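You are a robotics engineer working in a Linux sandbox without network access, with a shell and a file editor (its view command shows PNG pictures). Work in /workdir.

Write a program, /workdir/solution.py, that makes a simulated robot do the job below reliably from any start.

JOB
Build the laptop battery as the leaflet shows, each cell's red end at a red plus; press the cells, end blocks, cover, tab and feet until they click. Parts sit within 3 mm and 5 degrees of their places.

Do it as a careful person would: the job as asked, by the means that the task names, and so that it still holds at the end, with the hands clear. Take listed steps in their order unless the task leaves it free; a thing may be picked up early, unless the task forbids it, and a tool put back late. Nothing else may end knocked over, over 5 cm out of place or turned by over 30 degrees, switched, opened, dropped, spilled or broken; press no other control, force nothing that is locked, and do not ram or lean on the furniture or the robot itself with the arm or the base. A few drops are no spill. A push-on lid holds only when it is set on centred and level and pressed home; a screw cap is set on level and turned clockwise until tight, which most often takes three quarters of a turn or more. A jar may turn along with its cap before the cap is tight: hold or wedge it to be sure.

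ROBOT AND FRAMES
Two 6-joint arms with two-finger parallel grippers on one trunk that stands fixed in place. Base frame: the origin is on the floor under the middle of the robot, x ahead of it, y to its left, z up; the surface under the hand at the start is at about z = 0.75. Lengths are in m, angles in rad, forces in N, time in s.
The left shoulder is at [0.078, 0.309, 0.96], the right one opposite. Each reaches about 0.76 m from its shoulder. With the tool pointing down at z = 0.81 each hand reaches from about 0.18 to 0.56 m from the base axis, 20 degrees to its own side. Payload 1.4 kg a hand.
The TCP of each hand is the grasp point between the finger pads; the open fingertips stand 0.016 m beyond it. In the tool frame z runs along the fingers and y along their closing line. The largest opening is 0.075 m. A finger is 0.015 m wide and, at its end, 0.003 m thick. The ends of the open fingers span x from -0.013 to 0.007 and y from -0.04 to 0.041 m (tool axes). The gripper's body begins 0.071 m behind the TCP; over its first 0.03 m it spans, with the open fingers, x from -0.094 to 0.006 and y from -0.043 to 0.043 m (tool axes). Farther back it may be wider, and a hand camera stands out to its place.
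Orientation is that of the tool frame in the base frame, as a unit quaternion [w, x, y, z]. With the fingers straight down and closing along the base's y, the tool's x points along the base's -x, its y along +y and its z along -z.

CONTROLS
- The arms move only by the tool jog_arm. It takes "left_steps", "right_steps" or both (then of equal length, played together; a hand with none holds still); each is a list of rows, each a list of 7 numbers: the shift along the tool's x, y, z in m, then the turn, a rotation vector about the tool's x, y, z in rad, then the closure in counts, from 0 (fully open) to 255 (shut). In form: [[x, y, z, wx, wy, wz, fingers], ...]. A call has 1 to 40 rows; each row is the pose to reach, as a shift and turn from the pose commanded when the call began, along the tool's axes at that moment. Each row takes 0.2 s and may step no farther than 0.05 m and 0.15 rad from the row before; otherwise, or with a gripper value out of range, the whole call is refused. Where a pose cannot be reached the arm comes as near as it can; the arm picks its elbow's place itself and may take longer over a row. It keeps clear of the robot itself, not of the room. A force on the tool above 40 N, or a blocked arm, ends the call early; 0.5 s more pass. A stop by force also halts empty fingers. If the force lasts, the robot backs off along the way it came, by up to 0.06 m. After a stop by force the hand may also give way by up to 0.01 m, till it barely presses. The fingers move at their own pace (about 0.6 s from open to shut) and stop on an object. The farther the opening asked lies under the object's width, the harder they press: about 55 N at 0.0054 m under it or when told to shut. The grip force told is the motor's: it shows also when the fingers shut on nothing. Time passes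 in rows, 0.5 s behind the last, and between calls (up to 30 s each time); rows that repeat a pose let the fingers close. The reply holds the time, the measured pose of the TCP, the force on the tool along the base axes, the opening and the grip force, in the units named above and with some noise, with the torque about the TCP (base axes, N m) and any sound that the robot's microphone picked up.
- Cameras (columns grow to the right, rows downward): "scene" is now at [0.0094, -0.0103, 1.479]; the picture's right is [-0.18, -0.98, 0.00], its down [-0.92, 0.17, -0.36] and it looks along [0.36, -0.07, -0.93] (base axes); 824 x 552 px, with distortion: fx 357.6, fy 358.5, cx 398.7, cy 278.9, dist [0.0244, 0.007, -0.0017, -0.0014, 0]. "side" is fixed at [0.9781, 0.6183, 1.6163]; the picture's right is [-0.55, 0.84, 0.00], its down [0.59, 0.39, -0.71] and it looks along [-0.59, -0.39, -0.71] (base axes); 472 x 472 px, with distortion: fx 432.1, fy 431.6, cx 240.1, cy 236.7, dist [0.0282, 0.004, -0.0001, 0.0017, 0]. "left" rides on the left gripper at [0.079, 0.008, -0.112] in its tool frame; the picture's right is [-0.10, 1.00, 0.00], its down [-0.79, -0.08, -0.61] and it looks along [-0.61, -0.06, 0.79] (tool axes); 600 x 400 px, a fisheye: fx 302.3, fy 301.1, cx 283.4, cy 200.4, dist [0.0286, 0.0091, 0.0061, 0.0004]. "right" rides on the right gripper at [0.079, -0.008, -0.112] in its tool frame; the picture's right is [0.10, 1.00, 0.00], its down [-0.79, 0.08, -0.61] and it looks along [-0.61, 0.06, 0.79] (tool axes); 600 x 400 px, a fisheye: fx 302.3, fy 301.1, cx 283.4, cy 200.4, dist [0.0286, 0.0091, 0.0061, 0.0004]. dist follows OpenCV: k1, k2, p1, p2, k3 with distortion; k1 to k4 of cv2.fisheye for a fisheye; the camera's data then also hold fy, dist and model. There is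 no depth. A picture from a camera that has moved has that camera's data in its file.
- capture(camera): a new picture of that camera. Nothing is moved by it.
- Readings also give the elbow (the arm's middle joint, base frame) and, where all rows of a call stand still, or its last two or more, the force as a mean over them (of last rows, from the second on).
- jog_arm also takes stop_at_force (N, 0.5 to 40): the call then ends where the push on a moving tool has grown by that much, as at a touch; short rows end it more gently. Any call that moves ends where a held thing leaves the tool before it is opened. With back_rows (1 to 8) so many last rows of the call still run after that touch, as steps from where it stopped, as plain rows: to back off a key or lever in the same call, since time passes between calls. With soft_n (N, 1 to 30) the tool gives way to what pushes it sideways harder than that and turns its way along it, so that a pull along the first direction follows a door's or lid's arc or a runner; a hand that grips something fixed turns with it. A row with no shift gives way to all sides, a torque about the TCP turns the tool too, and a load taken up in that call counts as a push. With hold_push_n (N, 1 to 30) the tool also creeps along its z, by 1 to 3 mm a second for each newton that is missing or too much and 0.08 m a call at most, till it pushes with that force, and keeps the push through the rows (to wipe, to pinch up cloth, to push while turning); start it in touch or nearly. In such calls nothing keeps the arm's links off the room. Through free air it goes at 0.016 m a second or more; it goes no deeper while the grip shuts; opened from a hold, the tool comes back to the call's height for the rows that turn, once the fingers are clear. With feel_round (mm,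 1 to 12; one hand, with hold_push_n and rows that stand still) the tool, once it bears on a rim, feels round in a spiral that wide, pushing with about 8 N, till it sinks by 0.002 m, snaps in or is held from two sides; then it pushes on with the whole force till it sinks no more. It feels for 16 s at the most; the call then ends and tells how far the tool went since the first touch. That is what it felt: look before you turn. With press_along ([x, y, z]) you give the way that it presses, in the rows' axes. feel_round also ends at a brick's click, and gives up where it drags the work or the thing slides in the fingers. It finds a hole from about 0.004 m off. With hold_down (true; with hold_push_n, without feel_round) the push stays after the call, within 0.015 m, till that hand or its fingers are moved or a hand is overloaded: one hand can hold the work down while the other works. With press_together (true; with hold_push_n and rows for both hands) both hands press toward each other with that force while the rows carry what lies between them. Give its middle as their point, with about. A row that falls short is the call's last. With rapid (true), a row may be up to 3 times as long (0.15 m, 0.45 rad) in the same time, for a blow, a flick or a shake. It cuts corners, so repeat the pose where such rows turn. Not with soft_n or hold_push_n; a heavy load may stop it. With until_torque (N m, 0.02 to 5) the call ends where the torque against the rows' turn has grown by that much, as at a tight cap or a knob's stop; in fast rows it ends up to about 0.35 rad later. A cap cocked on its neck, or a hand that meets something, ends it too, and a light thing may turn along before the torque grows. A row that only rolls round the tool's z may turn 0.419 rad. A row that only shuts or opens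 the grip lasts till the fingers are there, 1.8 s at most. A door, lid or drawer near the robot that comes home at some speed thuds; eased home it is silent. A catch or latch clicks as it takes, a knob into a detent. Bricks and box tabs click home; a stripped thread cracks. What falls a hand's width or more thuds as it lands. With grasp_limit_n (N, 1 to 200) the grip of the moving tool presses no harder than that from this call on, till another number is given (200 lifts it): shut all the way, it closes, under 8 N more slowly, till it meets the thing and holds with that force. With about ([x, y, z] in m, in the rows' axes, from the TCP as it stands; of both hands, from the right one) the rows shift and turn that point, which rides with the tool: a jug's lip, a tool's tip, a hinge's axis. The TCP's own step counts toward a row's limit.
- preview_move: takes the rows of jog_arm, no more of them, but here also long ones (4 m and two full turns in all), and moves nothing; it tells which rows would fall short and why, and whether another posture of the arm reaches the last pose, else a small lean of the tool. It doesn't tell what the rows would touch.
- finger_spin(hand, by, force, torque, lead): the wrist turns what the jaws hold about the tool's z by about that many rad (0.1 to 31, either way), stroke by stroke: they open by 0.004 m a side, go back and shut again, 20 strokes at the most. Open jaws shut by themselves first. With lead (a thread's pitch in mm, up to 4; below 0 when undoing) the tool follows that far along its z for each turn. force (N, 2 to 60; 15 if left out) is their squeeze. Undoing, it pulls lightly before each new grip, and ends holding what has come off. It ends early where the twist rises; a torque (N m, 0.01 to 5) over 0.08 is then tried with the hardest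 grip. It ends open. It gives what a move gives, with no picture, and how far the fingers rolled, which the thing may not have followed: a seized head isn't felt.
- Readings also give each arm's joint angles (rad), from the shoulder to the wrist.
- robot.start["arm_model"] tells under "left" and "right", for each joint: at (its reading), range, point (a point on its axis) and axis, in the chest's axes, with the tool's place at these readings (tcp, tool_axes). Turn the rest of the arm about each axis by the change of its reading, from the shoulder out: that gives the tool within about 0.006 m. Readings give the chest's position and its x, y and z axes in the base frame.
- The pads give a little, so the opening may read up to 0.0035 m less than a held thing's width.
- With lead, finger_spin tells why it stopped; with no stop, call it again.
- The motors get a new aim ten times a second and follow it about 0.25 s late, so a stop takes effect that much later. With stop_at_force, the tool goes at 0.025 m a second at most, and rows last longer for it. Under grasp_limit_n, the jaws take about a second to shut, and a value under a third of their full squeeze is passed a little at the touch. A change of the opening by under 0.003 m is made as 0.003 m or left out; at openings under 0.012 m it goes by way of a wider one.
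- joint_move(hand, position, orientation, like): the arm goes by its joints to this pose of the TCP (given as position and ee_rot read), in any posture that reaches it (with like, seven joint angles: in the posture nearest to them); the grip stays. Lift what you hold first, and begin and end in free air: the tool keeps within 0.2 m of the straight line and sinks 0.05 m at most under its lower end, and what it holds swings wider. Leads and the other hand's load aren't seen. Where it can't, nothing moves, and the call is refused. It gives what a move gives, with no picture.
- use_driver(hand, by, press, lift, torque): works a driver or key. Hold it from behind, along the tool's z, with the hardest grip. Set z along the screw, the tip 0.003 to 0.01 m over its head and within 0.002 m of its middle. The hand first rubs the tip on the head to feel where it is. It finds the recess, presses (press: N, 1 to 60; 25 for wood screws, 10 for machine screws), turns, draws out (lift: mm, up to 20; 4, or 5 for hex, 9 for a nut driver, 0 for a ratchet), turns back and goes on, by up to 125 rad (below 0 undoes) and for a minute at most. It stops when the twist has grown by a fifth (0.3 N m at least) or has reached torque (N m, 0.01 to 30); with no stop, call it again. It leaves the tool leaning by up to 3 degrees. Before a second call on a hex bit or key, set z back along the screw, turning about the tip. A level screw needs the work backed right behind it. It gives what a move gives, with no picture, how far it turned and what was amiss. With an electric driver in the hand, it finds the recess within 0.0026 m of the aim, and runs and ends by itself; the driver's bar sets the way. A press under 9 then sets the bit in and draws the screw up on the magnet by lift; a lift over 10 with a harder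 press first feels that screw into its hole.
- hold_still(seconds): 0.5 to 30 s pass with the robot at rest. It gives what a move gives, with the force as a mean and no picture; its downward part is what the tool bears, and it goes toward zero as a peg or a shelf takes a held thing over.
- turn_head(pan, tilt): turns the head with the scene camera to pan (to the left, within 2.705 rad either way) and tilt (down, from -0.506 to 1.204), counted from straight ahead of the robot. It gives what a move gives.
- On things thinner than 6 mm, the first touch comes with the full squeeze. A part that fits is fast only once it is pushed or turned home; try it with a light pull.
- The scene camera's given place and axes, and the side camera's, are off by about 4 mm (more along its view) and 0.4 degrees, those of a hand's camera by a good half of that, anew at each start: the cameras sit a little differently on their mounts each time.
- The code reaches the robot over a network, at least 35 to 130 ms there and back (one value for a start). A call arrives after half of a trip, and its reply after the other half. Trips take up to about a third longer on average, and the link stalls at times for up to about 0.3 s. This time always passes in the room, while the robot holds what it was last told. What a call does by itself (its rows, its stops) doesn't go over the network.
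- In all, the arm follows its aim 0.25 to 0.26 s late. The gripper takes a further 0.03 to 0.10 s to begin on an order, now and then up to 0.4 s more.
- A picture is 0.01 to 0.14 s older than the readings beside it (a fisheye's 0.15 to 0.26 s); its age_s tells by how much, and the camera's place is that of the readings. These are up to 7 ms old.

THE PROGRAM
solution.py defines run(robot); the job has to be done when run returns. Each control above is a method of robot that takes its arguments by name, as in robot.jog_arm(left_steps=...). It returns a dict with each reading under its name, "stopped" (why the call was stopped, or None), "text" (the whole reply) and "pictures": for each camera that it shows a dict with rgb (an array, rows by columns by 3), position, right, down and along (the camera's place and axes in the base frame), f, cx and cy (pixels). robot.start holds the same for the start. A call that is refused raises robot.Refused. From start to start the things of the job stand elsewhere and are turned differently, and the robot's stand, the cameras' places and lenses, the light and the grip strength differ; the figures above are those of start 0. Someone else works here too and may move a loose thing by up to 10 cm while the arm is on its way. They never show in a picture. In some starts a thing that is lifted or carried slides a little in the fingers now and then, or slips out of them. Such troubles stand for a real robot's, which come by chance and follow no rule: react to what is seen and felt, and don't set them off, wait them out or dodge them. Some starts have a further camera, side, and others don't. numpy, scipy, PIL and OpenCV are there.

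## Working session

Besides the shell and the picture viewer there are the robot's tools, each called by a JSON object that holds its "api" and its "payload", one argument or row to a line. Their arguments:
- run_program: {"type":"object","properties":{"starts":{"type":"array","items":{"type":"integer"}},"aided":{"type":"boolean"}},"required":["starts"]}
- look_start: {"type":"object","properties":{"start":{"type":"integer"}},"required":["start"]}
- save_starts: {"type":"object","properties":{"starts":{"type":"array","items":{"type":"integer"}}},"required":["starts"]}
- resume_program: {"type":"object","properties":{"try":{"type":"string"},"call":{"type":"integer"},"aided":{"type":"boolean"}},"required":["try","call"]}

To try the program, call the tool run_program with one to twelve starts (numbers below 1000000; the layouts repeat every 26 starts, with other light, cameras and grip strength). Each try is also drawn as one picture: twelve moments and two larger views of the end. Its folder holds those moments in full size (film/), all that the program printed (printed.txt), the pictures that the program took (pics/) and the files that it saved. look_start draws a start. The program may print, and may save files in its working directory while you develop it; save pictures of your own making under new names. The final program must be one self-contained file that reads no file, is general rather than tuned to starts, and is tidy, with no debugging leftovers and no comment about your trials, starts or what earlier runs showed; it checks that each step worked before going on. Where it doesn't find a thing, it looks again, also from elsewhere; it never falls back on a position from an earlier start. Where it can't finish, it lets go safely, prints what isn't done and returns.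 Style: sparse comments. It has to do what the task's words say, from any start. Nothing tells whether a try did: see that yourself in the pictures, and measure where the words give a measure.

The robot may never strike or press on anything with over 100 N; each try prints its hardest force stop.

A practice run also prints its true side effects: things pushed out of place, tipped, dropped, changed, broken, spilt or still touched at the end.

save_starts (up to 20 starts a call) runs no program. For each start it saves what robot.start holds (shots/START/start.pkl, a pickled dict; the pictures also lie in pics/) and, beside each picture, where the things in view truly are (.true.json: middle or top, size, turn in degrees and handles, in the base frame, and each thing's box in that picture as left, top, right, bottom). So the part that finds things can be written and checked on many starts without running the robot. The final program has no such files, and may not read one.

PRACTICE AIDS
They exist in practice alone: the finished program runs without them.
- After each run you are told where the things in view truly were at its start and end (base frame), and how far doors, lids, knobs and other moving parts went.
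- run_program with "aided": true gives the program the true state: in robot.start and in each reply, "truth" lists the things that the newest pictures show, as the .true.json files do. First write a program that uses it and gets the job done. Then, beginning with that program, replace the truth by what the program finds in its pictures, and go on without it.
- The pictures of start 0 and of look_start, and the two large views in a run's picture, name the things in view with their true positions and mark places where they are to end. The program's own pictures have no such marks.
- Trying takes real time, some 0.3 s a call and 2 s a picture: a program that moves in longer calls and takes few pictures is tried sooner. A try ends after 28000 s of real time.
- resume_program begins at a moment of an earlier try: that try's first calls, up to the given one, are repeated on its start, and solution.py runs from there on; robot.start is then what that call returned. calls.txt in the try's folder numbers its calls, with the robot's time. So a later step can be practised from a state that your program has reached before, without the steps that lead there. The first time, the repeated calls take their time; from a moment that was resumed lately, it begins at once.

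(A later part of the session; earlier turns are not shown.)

```bash
cd /workdir && cat src/80_scene.py
```

```text
# ---------------------------------------------------------------- keeping track of the bench

SWEEP = [(x, y, 0) for x in (340, 220, 90, -40, -180, -300) for y in (50, -120)]
SHELL_HANDLES = np.array([(100 * s, 29.5 * t, 4) for s, t in SIDES] + [(134.2, 0, 4), (-134.2, 0, 4)])
SHELL_NORMALS = np.array([t * EY for _, t in SIDES] + [EX, -EX])


def sliding(shift, turn_deg):
    """The covariance of something that stays flat on its support."""
    return spread((shift, shift, shift / 20), (turn_deg / 20, turn_deg / 20, turn_deg))


def align_widely(view, model, T, others):
    """The fit near the pose, unless one farther off is clearly better."""
    near = far = align(view, model, T, spread(1, 0.4), others)
    for size in (2, 1):
        far = align(view, model, far.T, spread((3, 4, 2), (3, 1, 1.5)) * size ** 2, others)
    return far if far.score > near.score + 0.05 else near


class Scene:
    """What lies where, as the cameras show it. One arm works at a time while the other is parked."""

    def __init__(self, robot):
        self.robot, self.arms = robot, [Arm(robot, side) for side in ("right", "left")]
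        self.table, *fittings = bench_solids()
        self.bench = Body(fittings, np.eye(4), np.zeros((6, 6)))
        self.battery = Body(shell_solids(), np.eye(4), sliding(0.5, 0.2))
        self.filled, self.parts, self.doubts, self.blocked = [], [], [], []

    def set_filled(self, seats):
        self.filled = seats
        self.battery.model = shell_solids() + [solid for seat in seats for solid in moved(seat.kind.solids, seat.T)]

    @property
    def empty(self):
        return [seat for seat in SEATS if seat not in self.filled]

    @property
    def wanted(self):
        return [seat.kind for seat in self.empty]

    @property
    def fixed(self):
        return [self.table] + CLUTTER + self.bench.solids + self.battery.solids

    @property
    def free_height(self):
        return 14 + max(22, *(solid.corners[:, 2].max() for solid in self.battery.solids + self.loose()))

    def loose(self, but=None):
        return [part.hull for part in self.parts if part is not but]

    def park(self, but=None):
        for arm in self.arms:
            if arm is not but and not arm.parked:
                arm.cruise(arm.ready, self.free_height + 10)
                arm.swing(arm.parking)
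                arm.parked = True

    def reach(self, arm, T):
        """Brings the tool to a pose from above."""
        self.park(arm)
        if arm.parked:
            arm.swing(arm.ready)
        arm.parked, rise = False, max(self.free_height - arm.lowest(T), 0)
        arm.cruise(arm.lifted(EZ * rise * (rise > 4), arm.joints_for(T)), self.free_height)
        if rise > 4:
            arm.go(T, 10)

    def head_view(self):
        """The head camera's view, placed by the mat and the shell, and the work frame in the base frame."""
        self.park()
        picture = self.robot.capture(camera="scene")["pictures"]["scene"]
        view = View(picture, told_pose(picture))
        frame = find_mat(view)
        view.T = inv(frame) @ view.T
        fit = align(view, self.bench.model + self.battery.solids, np.eye(4), spread(6, (0.4, 0.4, 1.5)), [self.table])
        view.T, frame = inv(fit.T) @ view.T, frame @ fit.T
        view.hide([PLATFORM.moved(inv(frame))], 3)
        note("head view", fit.score, view=view)
        if fit.score < 0.2:
            raise Trouble("the mat is not in sight")
        return view, pose((*frame[:2, 3], MAT_HEIGHT), EZ * np.arctan2(frame[1, 0], frame[0, 0]))

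    def get_bearings(self, pan):
        for arm in self.arms:
            arm.swing(arm.parking)
            arm.parked = True
        self.robot.turn_head(pan=pan, tilt=1.05)
        view, frame = self.head_view()
        self.parts = []
        self.adopt(self.chart(view), self.wanted)
        for arm in self.arms:
            arm.calibration = Calibration(arm.chain, frame)
        for arm in self.arms[::-1]:
            view = self.calibrate(arm)
        self.check_polarity(view)

    def calibrate(self, arm):
        self.park(arm)
        for i, (x, y, z, twist, lean) in enumerate(((170, -70, 85, 0, -10), (170, -50, 70, -55, 0), (110, -30, 65, 40, 10))):
            T, cost = arm.pointing(np.array([x * arm.chain.sign, y, z]), (0, 0, 0), twist * arm.chain.sign, lean)
            if np.isfinite(cost):
                self.reach(arm, T)
                view = self.look(arm, first=i == 0)
        return view

    def check_polarity(self, view):
        """Turns the plan round if the red pluses lie at the other end of the bays."""
        marks = apply(self.battery.T, [[(x + side, y, FLOOR) for x, y in BAYS] for side in (24, -24)])
        rgb, seen = view.sample(view.project(marks))
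        plus, minus = np.sum(tone(rgb)[..., 1] * seen.all(0), 1)
        note("polarity", plus, minus, seen.all(0).sum())
        if minus > plus + 1:
            self.battery.T = self.battery.T @ turned(EZ, np.pi)

    def look(self, arm, first=False):
        """A hand camera's view; the bench and the battery in it correct the arm's calibration."""
        view = arm.picture()
        if first:
            arm.mount = arm.fit_mount(view)
            view.T = arm.tool @ arm.mount
        before = arm.tool  # dbg
        rest = [self.table] + CLUTTER + self.loose() + arm.held_solids
        self.battery.cov = self.battery.cov + sliding(0.15, 0.05)
        arm.relocate(view, self.bench.solids, self.battery.solids, rest)
        fits = []  # dbg
        for body, other in itertools.permutations((self.bench, self.battery)):
            arm.register(view, body, other.solids + rest)
            fits.append(arm.last_fit)  # dbg
        note("look", arm.side[0], *(f"{f.score:.2f}/{f.count}" for f in fits), offset(arm.tool, before), view=view)
        return view

    def aim(self, place, in_tool, twists=(0,), **posture):
        """The arm that best puts a point of its tool on the place, and its pose."""
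        options = [(arm, *arm.pointing(place, in_tool, twist, **posture), twist) for arm in self.arms for twist in twists]
        arm, T, cost, _ = min(options, key=lambda option: option[2] + 0.6 * option[0].parked + abs(option[3]) / 150)
        if not np.isfinite(cost):
            raise OutOfReach("a place is out of reach")
        return arm, T

    def look_at(self, place, in_tool, twists=(0, -50, 50, -90, 90), **posture):
        arm, T = self.aim(np.r_[max(place[0], -275), place[1:]], in_tool, twists, **posture)
        arm.opening = OPEN
        self.reach(arm, raised(T, max(self.free_height - arm.lowest(T), 0)))
        return self.look(arm)

    def forget(self, part, place):
        self.parts.remove(part)
        self.doubts.append((part.kind, place))

    def doubted(self, kind, place):
        return any(kind is other and norm(place[:2] - there[:2]) < 12 for other, there in self.doubts)

    def chart(self, view):
        """The view's chart, without the fixed things that could be mistaken for parts."""
        chart, landmarks = Chart(view), [solid for solid in self.bench.solids if solid.colour == CREAM] + self.battery.solids
        if chart.close:
            chart.explain(landmarks)
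        chart.leave_out([LEAFLET] + landmarks * (not chart.close))
        chart.seen = chart.clear
        return chart

    def adopt(self, chart, kinds, standard=0.5):
        """Adds such parts as the chart shows; they may displace small pale guesses that no close look has borne out."""
        sure = [part.hull for part in self.parts if part.sure or part.kind in kinds or part.kind not in (FOOT, GAUGE)]
        for kind, T in find_parts(chart, kinds, sure, self.doubted, (standard,) if chart.close else (0.45, 0.3, 0.15, 0.02)):
            self.parts.append(Part(kind, T))
            note("found", kind.name, T, truth=kind)

    def survey(self):
        """Lists the parts anew with the head camera, except those that a close look has borne out."""
        chart = self.chart(self.head_view()[0])
        self.parts, missing = [part for part in self.parts if part.sure], self.wanted
        for part in self.parts + [arm.load for arm in self.arms if arm.load]:
            if part.kind in missing:
                missing.remove(part.kind)
        self.adopt(chart, missing)

    def scan(self, place, kind, standard=0.5):
        """Looks for one more part of the kind with a hand camera, from high above the place."""
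        self.adopt(self.chart(self.look_at(np.array(place), (-10, 0, 120))), [kind], standard)

    def search(self, kind):
        """Looks for a part with the head camera, then with the hand cameras all over the bench."""
        if sum(other is kind for other, _ in self.doubts) < 4:
            self.survey()
        for standard, place in itertools.product((0.5, 0.33), SWEEP):
            if not self.count(kind):
                self.scan(place, kind, standard)
        if not self.count(kind):
            self.doubts = []
            raise Trouble(f"no {kind.name} is to be seen")

    def count(self, kind):
        return sum(part.kind is kind for part in self.parts)

    def by_battery(self, part):
        return clearance(apply(part.T, part.kind.points) * (1, 1, 0), [cuboid((*2 * SHELL_HALF, 50)).moved(self.battery.T)]) < 8

    def chart_of(self, part, view):
        chart = self.chart(view)
        chart.leave_out([other.hull for other in self.parts if other is not part and (other.sure or norm(other.place - part.place) > 12)])
        return chart

    def measure(self, part, view):
        """Finds how the part lies from this view and the earlier ones, and tells whether there is a trace of it."""
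        kind = part.kind
        chart = self.chart_of(part, view)
        part.charts.append(chart)
        fit = locate(kind, part.charts, part.T)
        propped = self.by_battery(part) or len(part.missed) > 1
        if propped:
            heights = relief(self.bench.solids + self.battery.solids + [other.hull for other in self.parts if other.sure and other is not part])
            fit = max((search_propped(kind, part.charts, T, heights) for T in (fit.T, part.T)), key=lambda fit: fit.score)
        note("measure", kind.name, fit.score / fit.count, chart.shows(kind, fit.T), fit.T, truth=kind)
        part.sure = chart.shows(kind, fit.T) or propped and self.shows(chart, part, fit.T)
        if clearance(fit.T[None, :3, 3], self.battery.solids) < -3 or not (part.sure or fit.score > 0.2 * fit.count):
            return False
        part.T = right_way_up(part, fit.T)
        lengthwise = np.r_[part.T[:3, 0] * kind.size[0] / 50, 0, 0, 0]
        self.refine(part, view, (spread(1.5, 3) if propped else spread((1, 1, 0.3), (1, 1, 2))) + np.outer(lengthwise, lengthwise))
        return True

    def refine(self, part, view, cov):
        """Fits the part's edges near its pose, and tells whether it is there."""
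        fit = align(view, part.model, part.T, cov, self.fixed + self.loose(part), 2.0)
        there = fit.score > 0.34 or fit.score > 0.2 and self.shows(self.chart_of(part, view), part, fit.T)
        note("refine", part.kind.name, f"{fit.score:.2f}/{fit.count}", there, fit.T, truth=part.kind)
        if there and plausible(offset(fit.T, part.T), cov):
            part.T = fit.T
        return there

    def shows(self, chart, part, T):
        """Whether the part shows at that pose, so far as nothing hides it."""
        sight = apply(T, part.kind.points) - chart.eye
        return chart.shows(part.kind, T, cast(self.fixed + self.loose(part), chart.eye, unit(sight))[0] > norm(sight) - 3)

    def inspect(self, part):
        """Measures a part from above, and from the side too unless it lies plainly flat. Forgets it if it is not there."""
        expected = part.place
        for _ in range(2):
            part.charts, place = [], part.place
            there = self.measure(part, self.look_at(place, (35, 0, 60)))
            if norm(part.place - place) < 15:
                break
        if there and (part.T[2, 2] < 0.99 or part.missed or not part.sure or self.by_battery(part)):
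            with contextlib.suppress(OutOfReach):
                there = self.measure(part, self.look_at(part.place, (0, 0, 55), (-45, 45)))
        if there and part.sure:
            self.parts = [other for other in self.parts if other.sure or part.hull.distance(other.place[None])[0] > 0]
            return True
        self.forget(part, expected)
        self.adopt(part.charts[0], [part.kind])
        return False

    @property
    def shell_home(self):
        return turned(EZ, np.pi * (self.battery.T[0, 0] < 0))

    def shell_astray(self, view):
        """The shell's pose if it seems to ride on one of its brackets, else None."""
        fittings = [solid for solid in self.bench.model if solid.middle[2] > 0]
        rest = [self.table, *CLUTTER, *self.loose(), *(solid for solid in self.bench.model if solid not in fittings)]
        bench = align_widely(view, fittings, np.eye(4), self.battery.solids + rest)
        shell = align_widely(view, self.battery.model, self.battery.T, fittings + rest)
        T = inv(bench.T) @ shell.T
        shifts = apply(T, SHELL_HANDLES) - apply(self.shell_home, SHELL_HANDLES)
        note("shell", *(f"{fit.score:.2f}/{fit.count}" for fit in (bench, shell)), T)
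        sure = min(bench.score, shell.score) > 0.35 and bench.count > 40 and shell.count > 250
        return T if sure and np.any(np.abs(shifts) > (4, 4, 3.5)) else None
```

```bash
cd /workdir && cat src/90_job.py
```

```text
# ---------------------------------------------------------------- the job

GRIP_FORCE, PRESS_FORCES = 40, (14, 20, 26, 31)
PRESS_POINT, CELL_UNDER_TIPS = np.array([5.8, 0, 15.5]), np.array([1.5, 0, 24.7])


class Job:
    """Fills the seats in the leaflet's order."""

    def __init__(self, robot):
        self.robot, self.scene, self.planner, self.last_move, self.pops = robot, Scene(robot), None, None, 0

    def heard(self, sound):
        return sum(line.count(sound) for arm in self.scene.arms for line in arm.heard)

    @property
    def clicked(self):
        return self.heard("snap") + self.heard("click") > 0

    def forget_sounds(self):
        self.pops += self.heard("pop")
        for arm in self.scene.arms:
            arm.heard.clear()

    def check_hold(self, arm, view, covs):
        """Measures how the part lies in the fingers; a wider covariance wins only if it fits clearly better."""
        turn, believed, least = np.kron(np.eye(2), arm.tool[:3, :3]), arm.tool @ arm.hold, 0.2
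        for cov in (turn @ cov @ turn.T for cov in covs):
            fit = align(view, arm.load.model, believed, cov, self.scene.fixed + self.scene.loose(), 2.0)
            note("hold", f"{fit.score:.2f}/{fit.count}", turn.T @ offset(fit.T, believed), arm.width)
            if fit.score > least and plausible(offset(fit.T, believed), cov):
                arm.hold, least = inv(arm.tool) @ fit.T, fit.score + 0.08

    def pick(self, part, move):
        scene, arm, planned = self.scene, move.arm, part.T
        arm.opening = self.planner.opening(part, move)
        scene.reach(arm, pose(22 * way_out(move.take)) @ move.take)
        part.missed.append(move.take)
        if not scene.refine(part, scene.look(arm), spread((1.5, 1.5, 0.3), (0.7, 0.7, 2))) and len(part.missed) % 2:
            raise Trouble(f"the {part.kind.name} is not under the fingers")
        take = part.T @ inv(planned) @ move.take
        arm.land(take)
        arm.grip(0, grasp_limit_n=GRIP_FORCE)
        note("width", arm.width, move.width, self.planner.opening(part, move) - move.width)
        if abs(arm.width + PAD_GIVE - move.width) > 1.8 or offset(arm.tool, take)[2] < -1.8:
            arm.grip(min(max(move.width, arm.width) + move.gap, OPEN))
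            arm.back_off()
            raise Trouble(f"the grasp of the {part.kind.name} failed")
        scene.parts.remove(part)
        arm.load, arm.hold, self.last_move, part.missed, part.tries = part, move.hold, move, [], 0
        view = scene.look(arm)
        arm.hold = nudged(move.hold, offset(inv(arm.tool) @ part.T, inv(take) @ part.T) * (1, 0, 1, 0, 1, 0))
        self.check_hold(arm, view, [spread((0.8, 0.4, 0.5), (0.5, 1.5, 0.5))])
        arm.back_off()

    def look_at_load(self, arm):
        """The part may lie as believed or have slid, and a long one may have swung round the fingertips."""
        view, kind, swing = self.scene.look(arm), arm.load.kind, lever(FINGER_TIP * EZ, arm.hold[:3, 3])
        covs = [spread((0.5, 0.3, 0.4), (0.4, 1.5, 0.4)), spread((3, 0.3, 3), (0.5, 4, 0.5))]
        if kind is not FOOT:  # grey on grey shows too little
            self.check_hold(arm, view, covs + [swing @ spread((4, 0.6, 4), (1, 10, 1)) @ swing.T] * (kind in (BOARD, COVER)))

    def bring(self, arm, target):
        """Carries the part to above the target and makes sure that it is still held, and how."""
        for _ in range(3):
            hold = arm.hold
            self.scene.reach(arm, raised(target @ inv(hold), 22))
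            if abs(arm.width + PAD_GIVE - self.last_move.width) > 4:
                raise Trouble(f"the {arm.load.kind.name} has slipped out")
            self.look_at_load(arm)
            if plausible(offset(arm.hold, hold), spread(1.2, 1.2)):
                return

    def let_go(self, arm, gap):
        part = arm.load
        part.T, part.charts = arm.tool @ arm.hold, []
        part.top = part.T[:3, 2]
        arm.load = None
        self.scene.parts.append(part)
        arm.grip(min(arm.width + PAD_GIVE + gap, OPEN))
        arm.back_off()

    def set_down(self, arm, target):
        self.bring(arm, target)
        T = target @ inv(arm.hold)
        arm.bear([(raised(T, 6), np.zeros(3), 3), (T, -EZ, 3), (T, -EZ, 1)], arm.hold[:3, 3])
        note("set down", offset(arm.tool, T))
        if offset(arm.tool, T)[2] > 6:
            arm.back_off()
            self.scene.survey()
            self.scene.blocked.append(arm.load.kind.hull.moved(target))
            raise Trouble(f"something lies where the {arm.load.kind.name} was to be put down")
        self.let_go(arm, PICK_GAP)

    def ease_in(self, arm, seat, target, signs, pull):
        """Comes down beside the seat with the leading edge low, drags that edge against the far rim, and levels."""
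        size, axes = seat.kind.size, self.scene.battery.T[:3, :2]
        sole, T = target[:3, 3] - EZ * size[2] / 2, target @ inv(arm.hold)

        def tool_at(shift, height):
            slope = axes @ (np.sign(shift) * np.clip(seat.dip / size[:2], -8 * DEG, 8 * DEG))
            return pose(sole + axes @ shift + EZ * (height - sole[2]), np.cross(slope, EZ)) @ pose(-sole) @ T

        shift, legs, drag = signs * np.sum([slide for slide, _ in seat.slides], 0), [], np.zeros(3)
        arm.go(tool_at(shift, seat.slides[0][1] + 13), 10, rest=0)
        for slide, height in seat.slides:
            sinking = height < seat.slides[0][1]
            kept = np.zeros(3) if sinking else 0.3 * drag
            legs += [(tool_at(shift, height - 0.3), kept, 4), (tool_at(shift, height), kept - (2.5 if sinking else 1.2) * EZ, 2)]
            moved_on = pose(-axes @ (signs * slide)) @ tool_at(shift, height)
            drag = kept - pull * axes @ unit(np.sign(signs * slide))
            legs += [(moved_on, drag - 1.2 * EZ, 4), (moved_on, drag - 0.5 * EZ, 1)]
            shift = shift - signs * slide
        legs += [(moved_on, 0.3 * drag - seat.weight * EZ, 2), (T, 0.3 * drag - seat.weight * EZ, 5), (T, np.zeros(3), 2)]
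        arm.bear(legs, apply(inv(T), sole))
        note("read", offset(arm.tool @ arm.hold, target))

    def went_in(self, arm, seat, target):
        """Looks whether the held part is in its seat. The load bends the arm, so the calibration must not learn from this."""
        calibration = copy.deepcopy(arm.calibration)
        arm.calibration.fade(0, 2)
        self.look_at_load(arm)
        miss = offset(arm.tool @ arm.hold, self.scene.battery.T @ target)
        note("eased in", self.signs, miss, arm.heard, arm.tool @ arm.hold, truth=seat.kind)
        arm.calibration = calibration
        self.scene.battery.cov = self.scene.battery.cov + sliding(0.6, 0.2)
        slack = {FOOT: 2, TAB: 2, CELL: (6, 4.5)}.get(seat.kind, 4)
        rim = {FOOT: 1.1, TAB: 1.1, CELL: 2.0, COVER: 1.7}.get(seat.kind, 2.7)
        return self.clicked or bool(np.all(np.abs(miss[:2]) < slack) and miss[2] < rim)

    def insert(self, arm, seat, target):
        """Eases the part into its seat, from another side whenever it is left riding on a rim."""
        battery = self.scene.battery
        self.forget_sounds()
        for attempt, (x, y) in enumerate(seat.signs):
            self.bring(arm, battery.T @ target)
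            lean = battery.T[:3, 1] @ arm.tool[:3, 2]
            if abs(lean) > 0.22 and seat.kind not in (GAUGE, BLOCK):  # a leaning tool can drag a part, but hardly shove it
                y = np.sign(lean)
            if seat.kind is CELL:
                x *= -arm.chain.sign
            self.signs = np.array([x, y]) * 1.0  # dbg
            try:
                self.ease_in(arm, seat, battery.T @ target, np.array([x, y]), seat.drag + attempt // 2)
            except OutOfReach:
                continue
            if self.went_in(arm, seat, target):
                sunk = apply(arm.tool, HAND_POINTS)[:, 2].min() < 21  # a finger between two parts would prise one out
                note("tips", apply(arm.tool, HAND_POINTS)[:, 2].min())
                return self.let_go(arm, (2.6 if sunk else 5) if arm.width > 62 else 9 if seat.clicks else 3.2)
            arm.back_off(15)
        raise Trouble(f"the {seat.name} does not go in")

    def press(self, part, seat):
        """Presses the part with the fingertips, harder each time, until it clicks.

        A cell rolls away under an edge and tips over its middle: it takes the flat of two fingertips, well apart.
        """
        place, point, uphill = part.place + EZ * part.kind.size[2] / 2, PRESS_POINT, np.zeros(3)
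        if part.kind is CELL:
            uphill = part.T[:3, 0] * np.clip(np.round(part.T[2, 0] / 0.09), -1, 1)
            place, point = np.r_[(self.scene.battery.T @ seat.T)[:2, 3], part.place[2] + 0.8] + 10 * uphill, CELL_UNDER_TIPS
        arm, T = self.scene.aim(place, point, **seat.posture)
        down = -EZ - 0.7 * (part.kind is CELL) * T[:3, 2] * (1, 1, 0) / T[2, 2]
        arm.opening = 26 if part.kind is CELL else 6
        self.scene.reach(arm, raised(T, 16))
        arm.bear([(raised(T, 4), np.zeros(3), 3), (T, np.zeros(3), 2), (T, 3 * down, 2)], point)
        note("touch", offset(arm.tool, T), T)
        T = arm.tool
        with contextlib.suppress(Trouble):
            for force in PRESS_FORCES:
                if not self.clicked:
                    push = force * down - 3 * uphill
                    arm.bear([(T, push, 5), (T, push, 2), (T, 2 * down, 2)], point)
                    note("press", force, offset(arm.tool, T), arm.heard)
                    T = raised(T, min(offset(arm.tool, T)[2], 0))
            arm.back_off()
        arm.regain_step()

    def push(self, place, way, distance):
        """Pushes at a place on the side of something with the shut fingertips."""
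        arm, T = self.scene.aim(place, FINGER_TIP * EZ)
        points = apply(T, HAND_POINTS) - place
        T = pose(-way * np.max(points[points[:, 2] < 10] @ way) - EZ * points[:, 2].min()) @ T
        arm.opening = 0
        self.scene.reach(arm, pose(-5 * way) @ T)
        arm.follow([(arm.joints_for(pose(distance * way) @ T), 2.5)], rest=1)
        arm.follow([(arm.joints_for(pose(-5 * way) @ arm.tool), 5)], rest=0)
        arm.back_off()

    def reseat_shell(self):
        """Looks at both ends of the shell in turn, and pushes it back in if it has been lifted onto a bracket.

        Small shifts come first, as they line it up with the brackets. The soft arm reaches farther with each push.
        """
        scene, fine, pushes = self.scene, 0, np.zeros(len(SHELL_HANDLES))
        for end in (125, -125) * 6:
            astray = scene.shell_astray(scene.look_at(np.array([end, 0, 10]), (10, 0, 60)))
            fine = fine + 1 if astray is None else 0
            if fine == 2:
                return
            if astray is not None:
                normals = SHELL_NORMALS @ scene.shell_home[:3, :3].T
                shifts = np.sum((apply(astray, SHELL_HANDLES) - apply(scene.shell_home, SHELL_HANDLES)) * normals, 1)
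                i = np.where(shifts >= min(1.8, shifts.max()), pushes + shifts / 100, np.inf).argmin()
                pushes[i] += 1
                note("push shell", i, shifts[i])
                self.push(apply(astray, SHELL_HANDLES[i]), -normals[i], shifts[i] + 3 + 6 * min(pushes[i], 4))
                scene.battery.T, scene.battery.cov = scene.shell_home, sliding(1, 0.4)
        raise Trouble("the shell is out of its brackets")

    def look_at_seat(self, seat):
        scene = self.scene
        look = functools.partial(scene.look_at, apply(scene.battery.T, seat.T[:3, 3]), PRESS_POINT + 35 * EZ, (0,), **seat.posture)
        view = look()
        if scene.shell_astray(view) is None:
            return view
        self.reseat_shell()
        return look()

    def lies_in(self, part, seat, view):
        """Whether the part lies in its seat: all the way down, or ready to be pressed if it has to click."""
        scene, height = self.scene, seat.proud * seat.clicks
        place = min((scene.battery.T @ T for T in seat.ways), key=lambda T: norm(T[:3, 0] - part.T[:3, 0]))
        near, far = (align(view, part.model, raised(place, height / n), n * seat.doubt, scene.fixed + scene.loose(part), 2.0) for n in (1, 2))
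        fit = far if far.score > near.score + 0.05 else near
        miss = offset(fit.T, place)
        note("in seat", f"{near.score:.2f} {far.score:.2f}", miss, fit.T, truth=seat.kind)
        if fit.score < (0.25 if seat.clicks else 0.34):
            return False
        part.T, most_turn = fit.T, (np.inf, 15, 6) if seat.kind is CELL else 8 if height else 4
        return bool(np.all(np.abs(miss[:2]) < seat.slack) and miss[2] < height + 2 and np.all(np.abs(miss[3:]) / DEG < most_turn))

    def plan(self, seat, part):
        """The part to use and its next move, planned from a close look."""
        scene = self.scene
        self.planner = planner = Planner(scene, seat)
        for _ in range(8):
            if not scene.count(seat.kind):
                scene.search(seat.kind)
            if part not in scene.parts:
                part = min((other for other in scene.parts if other.kind is seat.kind), key=planner.ease)
            part.tries += 1
            if part.tries > 4 and part.kind in (FOOT, GAUGE):  # it may be no more than a pale patch
                scene.forget(part, part.place)
            elif scene.inspect(part):
                move = planner.move(part)
                if move:
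                    note("plan", move.arm.side, move.cost, move.final, "take", move.take, "leave", move.leave)
                    return part, move
                note("no way")
                part = None
        raise Trouble(f"no {seat.kind.name} is to be found where it can be grasped")

    def fetch(self, seat):
        """Carries a part to its seat, with as many changes of grasp as that takes."""
        part = None
        for _ in range(6):
            part, move = self.plan(seat, part)
            target, battery = move.leave @ move.hold, self.scene.battery.T
            self.pick(part, move)
            if move.final:
                self.insert(move.arm, seat, inv(battery) @ target)
                return part
            part.detours += 1
            self.set_down(move.arm, target)
        raise Trouble(f"no grasp brings the {seat.kind.name} to its seat")

    def settle(self, part, seat):
        """Presses the part home if it has to click, and tells whether it is seated."""
        if not seat.clicks:
            return self.lies_in(part, seat, self.look_at_seat(seat))
        if not self.clicked and (part.top[2] > 0 or part.kind is CELL) and self.lies_in(part, seat, self.look_at_seat(seat)):
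            self.press(part, seat)
            part.presses += 1
            if part.presses % 2 == 0 and part.kind in (FOOT, TAB):  # these look the same upside down, but then never click
                part.top = -part.top
        return self.clicked

    def part_at(self, seat):
        return next((part for part in self.scene.parts if part.kind is seat.kind and norm(part.place - seat.T[:3, 3]) < 14), None)

    def fill(self, seat, attempt):
        scene = self.scene
        if attempt % 3 == 2:
            self.reseat_shell()
        elif attempt:
            self.look_at_seat(seat)
        if attempt and not self.part_at(seat):
            scene.survey()
            scene.scan((0, 0, 0), seat.kind, 0.35)
        part = self.part_at(seat)
        if not (part and self.settle(part, seat)):
            part = self.fetch(seat)
            if not self.settle(part, seat):
                raise Trouble(f"the {seat.name} is not seated")
        scene.parts.remove(part)
        scene.set_filled(scene.filled + [seat])
        self.forget_sounds()

    def secure(self, latest):
        """A pop means that a part has come loose: goes over those that lie open, the nearest first, until one is gone or clicks anew."""
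        scene = self.scene
        first = next((i for i, seat in enumerate(scene.filled) if seat.kind is COVER), 0)
        for seat in sorted(scene.filled[first:], key=lambda seat: norm((seat.T - latest.T)[:2, 3] * (1, 3)) or 100):
            if self.pops:
                part, filled = Part(seat.kind, scene.battery.T @ seat.T), scene.filled
                view = self.look_at_seat(seat)
                scene.set_filled([other for other in filled if other is not seat])
                there = self.lies_in(part, seat, view)
                if there:
                    scene.set_filled(filled)
                    if seat.clicks:
                        self.press(part, seat)
                self.pops -= self.clicked or seat.clicks and not there
                self.forget_sounds()
        self.pops = 0

    def recover(self):
        """Brings the arms back under control and puts down whatever they hold."""
        for arm in self.scene.arms:
            if not arm.parked:
                arm.regain_step()
            if arm.load and abs(arm.width + PAD_GIVE - self.last_move.width) > 4:
                arm.load = None
            if arm.load:
                T = self.planner.aside(arm.load, self.last_move)
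                level = T @ self.last_move.hold
                self.set_down(arm, level if np.isfinite(arm.strain_at(level @ inv(arm.hold))) else T @ arm.hold)

    def persist(self, step, arguments):
        """Tries the step with each argument in turn until it works."""
        for argument in arguments:
            try:
                self.recover()
                step(argument)
                return True
            except (Trouble, self.robot.Refused, ValueError) as trouble:
                print(f"Trouble: {trouble}")
                note("TROUBLE", trouble)
        return False

    def build(self):
        if not self.persist(self.scene.get_bearings, (0.0, -0.3, 0.3)):
            return
        for _ in range(2 * len(SEATS)):
            seat = next(iter(self.scene.empty), None)
            seat = next((seat for seat in self.scene.empty if not skip(self, seat)), None)  # dbg
            note("=====", seat and seat.name)
            if not (seat and self.persist(functools.partial(self.fill, seat), range(14))):
                return
            self.persist(self.secure, [seat] * 3)


def run(robot):
    job = Job(robot)
    job.build()
    job.persist(job.scene.park, [None] * 3)
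    empty = job.scene.empty
    print("Not done: " + ", ".join(seat.name for seat in empty) if empty else "The battery is built.")
```

View /workdir/runs/052_start205/film.png

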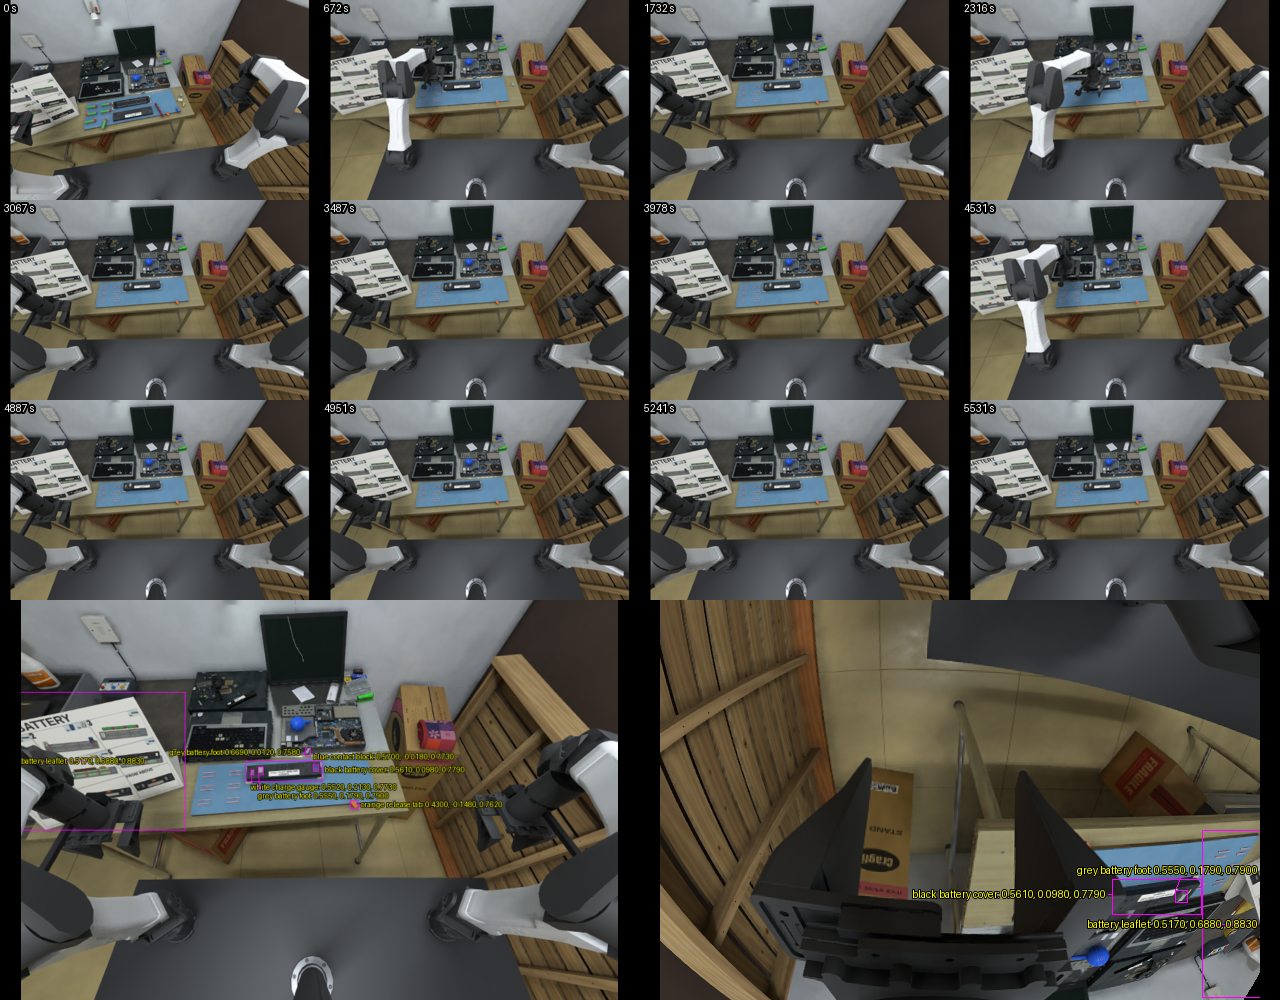

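```bash
cd /workdir && cut -c1-150 runs/052_start205/calls.txt | grep -n "capture" | sed -n 85,150p; ls runs/052_start205/pics | sed -n 200,260p | tr '\n' ' '
```

```text
361:361 671.9 s capture
366:366 685.2 s capture
369:369 690.7 s capture
375:375 699.1 s capture
380:380 708.7 s capture
386:386 719.5 s capture
392:392 734.0 s capture
396:396 739.0 s capture
400:400 746.1 s capture
403:403 756.4 s capture
408:408 762.7 s capture
414:414 774.5 s capture
416:416 778.6 s capture
423:423 797.4 s capture
436:436 817.0 s capture
439:439 823.7 s capture
442:442 830.5 s capture
444:444 838.8 s capture
446:446 841.8 s capture
448:448 846.1 s capture
452:452 857.5 s capture
455:455 866.8 s capture
458:458 876.3 s capture
461:461 887.0 s capture
466:466 902.8 s capture
468:468 908.1 s capture
470:470 914.1 s capture
472:472 920.1 s capture
474:474 927.0 s capture
476:476 933.2 s capture
481:481 946.8 s capture
483:483 953.9 s capture
488:488 967.0 s capture
490:490 973.1 s capture
492:492 977.6 s capture
494:494 983.5 s capture
496:496 988.8 s capture
498:498 995.8 s capture
500:500 1002.0 s capture
505:505 1016.2 s capture
507:507 1023.7 s capture
509:509 1029.9 s capture
511:511 1035.9 s capture
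513:513 1043.5 s capture
515:515 1048.8 s capture
520:520 1061.3 s capture
522:522 1066.8 s capture
524:524 1073.5 s capture
526:526 1079.5 s capture
528:528 1086.3 s capture
530:530 1092.2 s capture
535:535 1105.9 s capture
537:537 1113.2 s capture
542:542 1126.2 s capture
544:544 1132.9 s capture
546:546 1137.6 s capture
548:548 1143.5 s capture
550:550 1149.3 s capture
552:552 1155.5 s capture
554:554 1161.6 s capture
559:559 1175.2 s capture
561:561 1182.7 s capture
563:563 1189.2 s capture
565:565 1195.1 s capture
567:567 1202.7 s capture
569:569 1208.6 s capture
1200_left.png 1202_left.json 1202_left.png 1204_left.json 1204_left.png 1206_left.json 1206_left.png 120_right.json 120_right.png 1211_right.json 1211_right.png 1213_right.json 1213_right.png 1215_right.json 1215_right.png 1217_right.json 1217_right.png 1219_right.json 1219_right.png 1221_right.json 1221_right.png 1226_left.json 1226_left.png 1228_left.json 1228_left.png 1230_left.json 1230_left.png 1232_left.json 1232_left.png 1234_left.json 1234_left.png 1236_left.json 1236_left.png 1238_left.json 1238_left.png 1241_scene.json 1241_scene.png 1244_left.json 1244_left.png 1246_left.json 1246_left.png 1249_scene.json 1249_scene.png 1252_left.json 1252_left.png 1255_scene.json 1255_scene.png 1258_left.json 1258_left.png 1261_scene.json 1261_scene.png 1264_left.json 1264_left.png 1270_right.json 1270_right.png 1272_right.json 1272_right.png 1274_right.json 1274_right.png 1276_right.json 1276_right.png 
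```

```bash
cd /workdir && cat src/70_plan.py; cat dev/build.py; cat dev/d.sh
```

```text
# ---------------------------------------------------------------- planning the grasps

class Seat:
    """A part's place in the battery and how it is eased into it.

    It rests `proud` above its place until it clicks. Each slide is an (x, y) offset from which the
    part is dragged to its place, and the height of its sole meanwhile, just under the rim.
    """

    def __init__(self, name, kind, middle, proud, slides):
        self.name, self.kind, self.T, self.proud, self.slides = name, kind, pose(middle), proud, slides
        self.clicks = kind not in (BOARD, CUTOUT)
        self.most_cant = 27 if kind is CELL else 0 if self.clicks else 12
        self.dip = -5.0 if kind is COVER else 5.0 if kind in (CELL, BOARD) else (2.2, 3.0) if kind in (GAUGE, BLOCK) else 2.2
        self.drag = 4.0 if kind in (GAUGE, BLOCK, CELL) else 3.0
        self.weight = 3.0 if kind in (GAUGE, BLOCK) else 0.5 if kind is CELL else 1.5 * self.clicks
        self.signs = [(1, -1), (1, 1)] * 2 if kind in (GAUGE, BLOCK) else [(1, 1), (-1, -1), (-1, 1), (1, -1)]
        self.slack = np.array([3, 5] if kind is CELL else [2, 2])
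        self.posture = {"lean": 4, "facing": EY} if kind is CELL else {"lean": 10}
        turns = (1, 6, 1.5) if kind is CELL else np.degrees(np.minimum(2.5 / kind.size[[1, 0, 0]], 0.1))
        self.doubt = spread((1.5, 1.5, proud / 2 + 0.7), turns)
        self.ways = [self.T] if kind in (CELL, COVER) else [self.T, self.T @ turned(EZ, np.pi)]


COVER_TOP = COVER_RAISE + COVER_HEIGHT
SEATS = [Seat("gauge", GAUGE, (-115.45, 0, 12.5), 1.5, [((2.5, 0), 12), ((0, 4), 9)]),
         Seat("contact block", BLOCK, (115.45, 0, 12.5), 1.5, [((-2.5, 0), 12), ((0, 4), 9)]),
         *(Seat(f"cell {i + 1}", CELL, (x, y, 12), 7, [((2.2, 0), 12.5)]) for i, (x, y) in enumerate(BAYS)),
         Seat("board", BOARD, (-30, 0, 12), 3, [((3, 1.5), 10.4)]),
         Seat("cutout", CUTOUT, (68, 0, 12), 3, [((2.5, 1.5), 9.9)]),
         Seat("cover", COVER, (0, 0, COVER_TOP - COVER_HEIGHT / 2), 1.5, [((2, 0), 13)]),
         *(Seat(name, kind, (x, y, COVER_TOP + kind.size[2] / 2), 1.4, [(slide, COVER_TOP + 0.9) for slide in ((0, 3), (2.2, 0))])
           for name, kind, (x, y, _, _) in zip(("left foot", "right foot", "tab"), (FOOT, FOOT, TAB), CLIPS))]

# How far the fingertips stay above a part's underside when they close along its x or y.
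TIP_HEIGHTS = {GAUGE: {0: 9.5, 1: 6.5}, BLOCK: {0: 9.5, 1: 6.5}, CELL: {0: 11.5, 1: 5.3}, BOARD: {1: 12}, CUTOUT: {0: 11.5, 1: 12},
               COVER: {1: 4.0}, FOOT: {0: 3.5, 1: 3.5}, TAB: {0: 3.2, 1: 3.2}}
PICK_GAP = 10.0
HAND_SLACK = 0.05 * np.maximum(norm(HAND_POINTS - FINGER_TIP * EZ) - 8, 0)


def hand_clearances(poses, widths, solids, enough=5.0):
    """How close the hand comes to the solids in each pose; its far parts are given more room."""
    if len(poses) > 800:
        return np.concatenate([hand_clearances(poses[i:i + 800], widths[i:i + 800], solids) for i in range(0, len(poses), 800)])
    points = (hand_outline(widths) @ poses[:, :3, :3].transpose(0, 2, 1) + poses[:, None, :3, 3]).reshape(-1, 3)
    order = np.argsort(points[:, 2])
    points, least = points[order], np.full(len(poses), enough)
    for solid in solids:
        low, high = solid.corners.min(0) - 12, solid.corners.max(0) + 12
        x, y, _ = points[:np.searchsorted(points[:, 2], high[2])].T
        near = np.flatnonzero((x > low[0]) & (x < high[0]) & (y > low[1]) & (y < high[1]))
        trial, point = np.divmod(order[near], len(HAND_POINTS))
        np.minimum.at(least, trial, solid.distance(points[near]) - HAND_SLACK[point])
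    return least


class Grasps:
    """Tool poses in a part's frame from which it can be set down turned by `lying`.

    Each also comes canted, one finger lower than the other: a cell does not mind, and a block rocks a little.
    """
    CANTS = np.array([0, -6, 6, -12, 12, -19, 19, -27, 27, -35, 35, -43, 43])

    def __init__(self, kind, lying=np.eye(4), rolling=False, lift=0.0):
        size, found = np.abs(lying[:3, :3]) @ kind.size, []
        heights = TIP_HEIGHTS[kind] if lying[2, 2] > 0.5 else {axis: max(size[2] - 9, 3) for axis in (0, 1) if size[axis] < 60}
        for axis, sign in itertools.product(heights, (1, -1)):
            closing, along, length = sign * np.eye(3)[axis], np.eye(3)[1 - axis], size[1 - axis]
            shifts = np.array([0, -0.5, 0.5, -1, 1]) * (0.4 * length - 12) if length > 50 else [0]
            cants = np.array([turned(EX if kind is CELL else along, cant * DEG) for cant in self.CANTS])
            for lean, shift in itertools.product(np.arange(-72, 73, 4) if rolling else np.arange(-44, 45, 4), shifts):
                R = pose(turn=closing * lean * DEG)[:3, :3] @ np.c_[np.cross(EZ, closing), closing, -EZ]
                if rolling and abs(lean) > 29:
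                    height = max(size[2] / 2 - 5, 3)
                    tips = along * (shift - np.sign(R[:, 2] @ along) * max(3 + 6 * abs(R[:, 0] @ along) - length / 2, 0))
                else:
                    height = min(heights[axis], size[2] - 5.5)
                    tips = along * (shift - R[:, 0] @ along * 6 * np.clip(-lean / 45, -1, 1))
                tips += EZ * (height - size[2] / 2 + 6 * abs(R[2, 0]))
                pivot = pose(EZ * height / 2 * (kind is not CELL))
                cost = 0.6 * (lean / 35) ** 2 + 20 * (shift / length) ** 2 + 0.3 * max(7 + height - size[2], 0)
                found.append((inv(lying) @ pivot @ cants @ inv(pivot) @ pose(tips, R) @ pose(-(FINGER_TIP + lift) * EZ),
                              size[axis], cost + lift ** 2))
        self.kind, self.lying = kind, lying
        self.poses, self.widths, self.costs = (np.array(column) for column in zip(*found))

    def best(self, extra_costs, count):
        """The cheapest grasps once these costs are added."""
        few, costs = copy.copy(self), self.costs + extra_costs
        few.chosen = np.argsort(costs)[:min(count, np.isfinite(costs).sum())]
        few.poses, few.widths, few.costs = self.poses[few.chosen], self.widths[few.chosen], costs[few.chosen]
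        return few

    def only(self, i, extra_cost=0.0):
        return self.best(np.where(np.arange(len(self.costs)) == i, extra_cost, np.inf), 1)

    def rate(self, arm, places, most_cant, gap=PICK_GAP, fixed=(), loose=(), ample=2.5, graze=0.0):
        """For each place of the part and each grasp the least cost, infinite if it is impossible, and the tool's pose."""
        cants = self.CANTS[np.abs(self.CANTS) <= most_cant]
        tools = np.array(places)[:, None, None] @ self.poses[:, :len(cants)]
        above = tools.copy()
        above[..., :3, 3] += 45 * way_out(tools)
        costs = np.maximum(arm.strain_at(tools), arm.strain_at(above)) + (cants / (25 if self.kind is CELL else 11)) ** 2
        for solids, least, ample in ((fixed, -graze, ample), (loose, -4 - graze, 4)):
            possible = np.nonzero(np.isfinite(costs))
            if solids and len(possible[0]):
                room = hand_clearances(tools[possible], self.widths[possible[1]] + gap, solids)
                costs[possible] += np.where(room > least, 0.25 * np.maximum(np.resize(ample, len(self.widths))[possible[1]] - room, 0) ** 2, np.inf)
        return costs.min(2), np.take_along_axis(tools, costs.argmin(2)[..., None, None, None], 2)[:, :, 0]


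class Move:
    """One carry: the tool's poses at both ends and the part's pose in the tool. A final move ends at the seat."""

    def __init__(self, cost, arm, grasp, gap, take, leave, final):
        self.cost, self.arm, self.grasp, self.width, self.gap, self.final = cost, arm, grasp, grasp.widths[0], gap, final
        self.hold, self.take, self.leave = inv(grasp.poses[0, 0]), take, leave


def cheapest(moves):
    return min((move for move in moves if move and np.isfinite(move.cost)), key=lambda move: move.cost, default=None)


def with_up(axis):
    """The turn that lays a part down with one of its sides up."""
    return pose(turn=np.cross(axis, EZ) * np.pi / 2)


class Planner:
    """Finds the best way for a part to its seat: directly, or by way of free spots on the mat."""
    TIGHTNESS = ((0, PICK_GAP), (0, 6), (2, PICK_GAP), (2, 6), (3.5, 8))

    def __init__(self, scene, seat):
        self.arms, self.seat, self.kind, self.loose, self.blocked = scene.arms, seat, seat.kind, scene.loose, scene.blocked
        self.fixed = scene.fixed + [box(both(900), both(900), (-300, TABLE))]
        self.targets = [scene.battery.T @ raised(T, seat.proud) for T in seat.ways]
        self.at_seat = functools.cache(self.at_seat)

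    def at_seat(self, arm, lift):
        grasps = Grasps(self.kind, lift=lift)
        ample = np.where(grasps.widths > 60, 0.5, 6) if self.kind is CELL else 2.5  # fingers beside a cell catch the shell's walls
        return grasps, *grasps.rate(arm, self.targets, self.seat.most_cant, 8 * self.seat.clicks, self.fixed, ample=ample)

    def ease(self, part):
        """Ranks the parts that could fill the seat; one that lies astray on the battery comes first."""
        move = self.direct(part, 0, PICK_GAP)
        return (move.cost if move else 20) + 3 * (part.detours + part.tries // 2) - 100 * np.all(np.abs(part.place[:2]) < (140, 35))

    def takes(self, arm, grasps, part, gap, graze=0.0):
        """What it costs to take the part with each grasp, and the tool's poses."""
        (costs,), (takes,) = grasps.rate(arm, [part.T], 45, gap, self.fixed, self.loose(), graze=graze)
        return costs + sum(2.0 * (np.abs(takes - T)[:, :3, :3].max((1, 2)) < 0.15) for T in part.missed), takes

    def direct(self, part, lift, gap):
        moves = []
        for arm in self.arms:
            every, seat_costs, leaves = self.at_seat(arm, lift)
            grasps = every.best(seat_costs.min(0), 200)
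            if len(grasps.costs) and (self.kind is CELL or part.T[2, 2] > 0.4):
                costs, takes = self.takes(arm, grasps, part, gap)
                costs += grasps.costs + 0.5 * arm.parked
                i = costs.argmin()
                leave = leaves[seat_costs[:, grasps.chosen[i]].argmin(), grasps.chosen[i]]
                moves.append(Move(costs[i], arm, grasps.only(i), gap, takes[i], leave, True))
        return cheapest(moves)

    def spots(self, part, lying):
        """Free poses on the mat and what it costs to go on from them. Cells go best on the rails, where they cannot roll.

        A fallen board is too long to be rolled in the fingers: it is let go on the mat's brink, to topple upright.
        """
        half, xs = np.abs(lying[:3, :3]) @ self.kind.size / 2, np.arange(-270, 271, 45)
        flat = [pose((x, y, half[2]), EZ * yaw * DEG) @ lying for x, y, yaw in itertools.product(xs, (-115, -55, -10), range(0, 360, 30))]
        spots = [(T, 2.0 * (self.kind is CELL)) for T in flat if np.all(apply(T, 0.6 * self.kind.hull.corners) @ OUTWARD.T < MAT_EDGES - 8)]
        if self.kind is BOARD and lying[2, 2] < 0.5:
            spots = [(T, 9 - 3 * T[1, 2]) for T, _ in spots]
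            spots += [(pose((x, MAT_Y[0] - 2.5, half[2]), EZ * np.pi * (lying[1, 2] < 0)) @ lying, 0.0) for x in xs]
        things = self.loose(part) + self.blocked + [solid for solid in self.fixed if solid.corners[:, 2].max() > 1]
        spots = [(T, cost) for T, cost in spots if clearance(apply(T, self.kind.points[::3]), things, 9) >= 9]
        if self.kind is CELL:
            railed = [pose((x, y, half[2]), EZ * yaw) for x, y in RAILS for yaw in (0, np.pi)]
            spots += [(T, 0.0) for T in railed if clearance(apply(T, self.kind.points), self.loose(part), 12) >= 12]
        places, costs = np.array([T for T, _ in spots]).reshape(-1, 4, 4), np.array([cost for _, cost in spots])
        costs = costs + self.onward(places, lying, self.loose(part)) + norm(places[:, :3, 3] - part.place) / 500
        return places, costs + 2.5 + 2 * part.detours

    def onward(self, places, lying, loose):
        upright = lying[2, 2] > 0.5
        least = (14.0 if upright else 28.0) + np.abs(places[:, 0, 3]) / 100
        for arm in self.arms:
            if upright:
                every, seat_costs, _ = self.at_seat(arm, 0)
                grasps = every.best(seat_costs.min(0), 30)
            else:
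                every = Grasps(self.kind, rolling=True)
                grasps = every.best(np.where(np.abs(every.poses[:, 0, :3, 2] @ lying[2, :3] + 0.74) < 0.05, 8.0, np.inf), 12)
            least = np.minimum(least, np.min(grasps.rate(arm, places, 0, PICK_GAP, self.fixed, loose)[0] + grasps.costs, 1, initial=np.inf))
        return least

    def lyings(self, part):
        """How the part may be put down next: it can be rolled by a quarter turn at a time."""
        up = part.T[2, :3]
        if self.kind is CELL or up[2] > 0.6:
            return [np.eye(4)]
        if up[2] < -0.8 and self.kind is BOARD:
            return [turned(EX, np.pi)]
        if up[2] < -0.8:
            return [with_up(sign * np.eye(3)[np.argmin(self.kind.size[:2])]) for sign in (1, -1)]
        axis = np.argmax(np.abs(up[:2]))
        return [with_up(np.sign(up[axis]) * np.eye(3)[axis])] + [np.eye(4)] * bool(up[2] > -0.5)

    def detour(self, part, lying, places, place_costs, lift, gap, graze=0.0):
        moves, every = [], Grasps(self.kind, lying, True, lift)
        for arm in self.arms if len(places) else []:
            costs, takes = self.takes(arm, every, part, gap, graze)
            for i in every.best(costs, 30).chosen:
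                grasp = every.only(i, costs[i] + 0.5 * arm.parked)
                if not cheapest(moves) or grasp.costs[0] + place_costs.min() < cheapest(moves).cost:
                    cost, leave = self.set_down(arm, grasp, places, place_costs, self.loose(part))
                    moves.append(Move(cost, arm, grasp, gap, takes[i], leave, False))
        return cheapest(moves)

    def set_down(self, arm, grasp, places, place_costs, loose):
        """The least cost with one grasp, and the tool's pose. The part may be let go on an edge, to fall flat."""
        closing, up = grasp.poses[0, 0, :3, 1], grasp.lying[2, :3]
        length, height = np.abs([np.cross(closing, up), up]) @ self.kind.size
        tilts = np.array([0, -0.17, 0.17, -0.35, 0.35, -0.55, 0.55]) * np.arctan2(length, height) if length < 50 else [0]
        targets = np.concatenate([raised(places @ turned(closing, a), (length * abs(np.sin(a)) - height * (1 - np.cos(a))) / 2
                                         * (self.kind is not CELL)) for a in tilts])
        base = np.concatenate([place_costs + grasp.costs[0] + 8 * a ** 2 for a in tilts])
        lowest = np.min((targets @ grasp.poses[0, 0])[:, 2] @ np.c_[HAND_POINTS, np.ones(len(HAND_POINTS))].T - HAND_SLACK, 1)
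        short = np.argsort(np.where(lowest > 0.5, base + grasp.rate(arm, targets, 0)[0][:, 0], np.inf))[:60]
        costs, leaves = grasp.rate(arm, targets[short], 0, PICK_GAP, self.fixed + loose)
        costs = costs[:, 0] + base[short]
        return costs.min(), leaves[costs.argmin(), 0]

    def aside(self, part, move):
        """The tool's pose at which to get rid of a part that is already in the hand."""
        places, costs = self.spots(part, move.grasp.lying)
        cost, leave = self.set_down(move.arm, move.grasp, places, costs, self.loose()) if len(places) else (np.inf, None)
        return leave if np.isfinite(cost) else move.take

    def move(self, part):
        """The cheapest next move; the fingers open less, reach less deep or graze things only where they have to."""
        best, stations = None, None
        for lift, gap in self.TIGHTNESS:
            best = cheapest([best, self.direct(part, lift, gap)])
            if best and best.cost < 3.2 + 2 * part.detours + lift ** 2:
                break
            stations = stations or [(lying, *self.spots(part, lying)) for lying in self.lyings(part)]
            best = cheapest([best, *(self.detour(part, *station, lift, gap) for station in stations)])
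        for graze in (2, 4):
            best = best or cheapest(self.detour(part, *stations[0], lift, 7, graze) for lift in (1, 2.5))
        return best

    def opening(self, part, move):
        """The fingers land a little off, so they open farther wherever that brings them close to nothing."""
        widths = np.minimum(move.width + move.gap + np.array([0, 3, 6]), OPEN)
        room = hand_clearances(np.array([raised(move.take, 2.5)] * 3), widths, self.fixed + self.loose(part))
        return np.max(widths[room > 4.9], initial=widths[0])
import sys,glob,re
src=''.join(open(f).read().rstrip('\n')+'\n\n\n' for f in sorted(glob.glob('/workdir/src/*.py'))).rstrip('\n')+'\n'
if 'final' in sys.argv:
    src=''.join(l for l in src.splitlines(True) if not(l.strip().startswith('note(') or l.rstrip().endswith('# dbg')))
else:
    src+=open('/workdir/dev/logwrap.py').read()+'\n'+'\n'.join(sys.argv[1:])+'\n'
compile(src,'s','exec'); open('/workdir/solution.py','w').write(src); print(len(src.splitlines()),'lines')
#!/bin/bash
# d.sh run start from to [exclude-regex]
awk -v a=$3 -v b=$4 '$1>=a && $1<=b' /workdir/runs/$(printf %03d $1)_start$2/dbg.txt | grep -Ev "${5:-^$}" | sed 's/-0\.0/0/g; s/\.0\b//g' | cut -c1-150
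```

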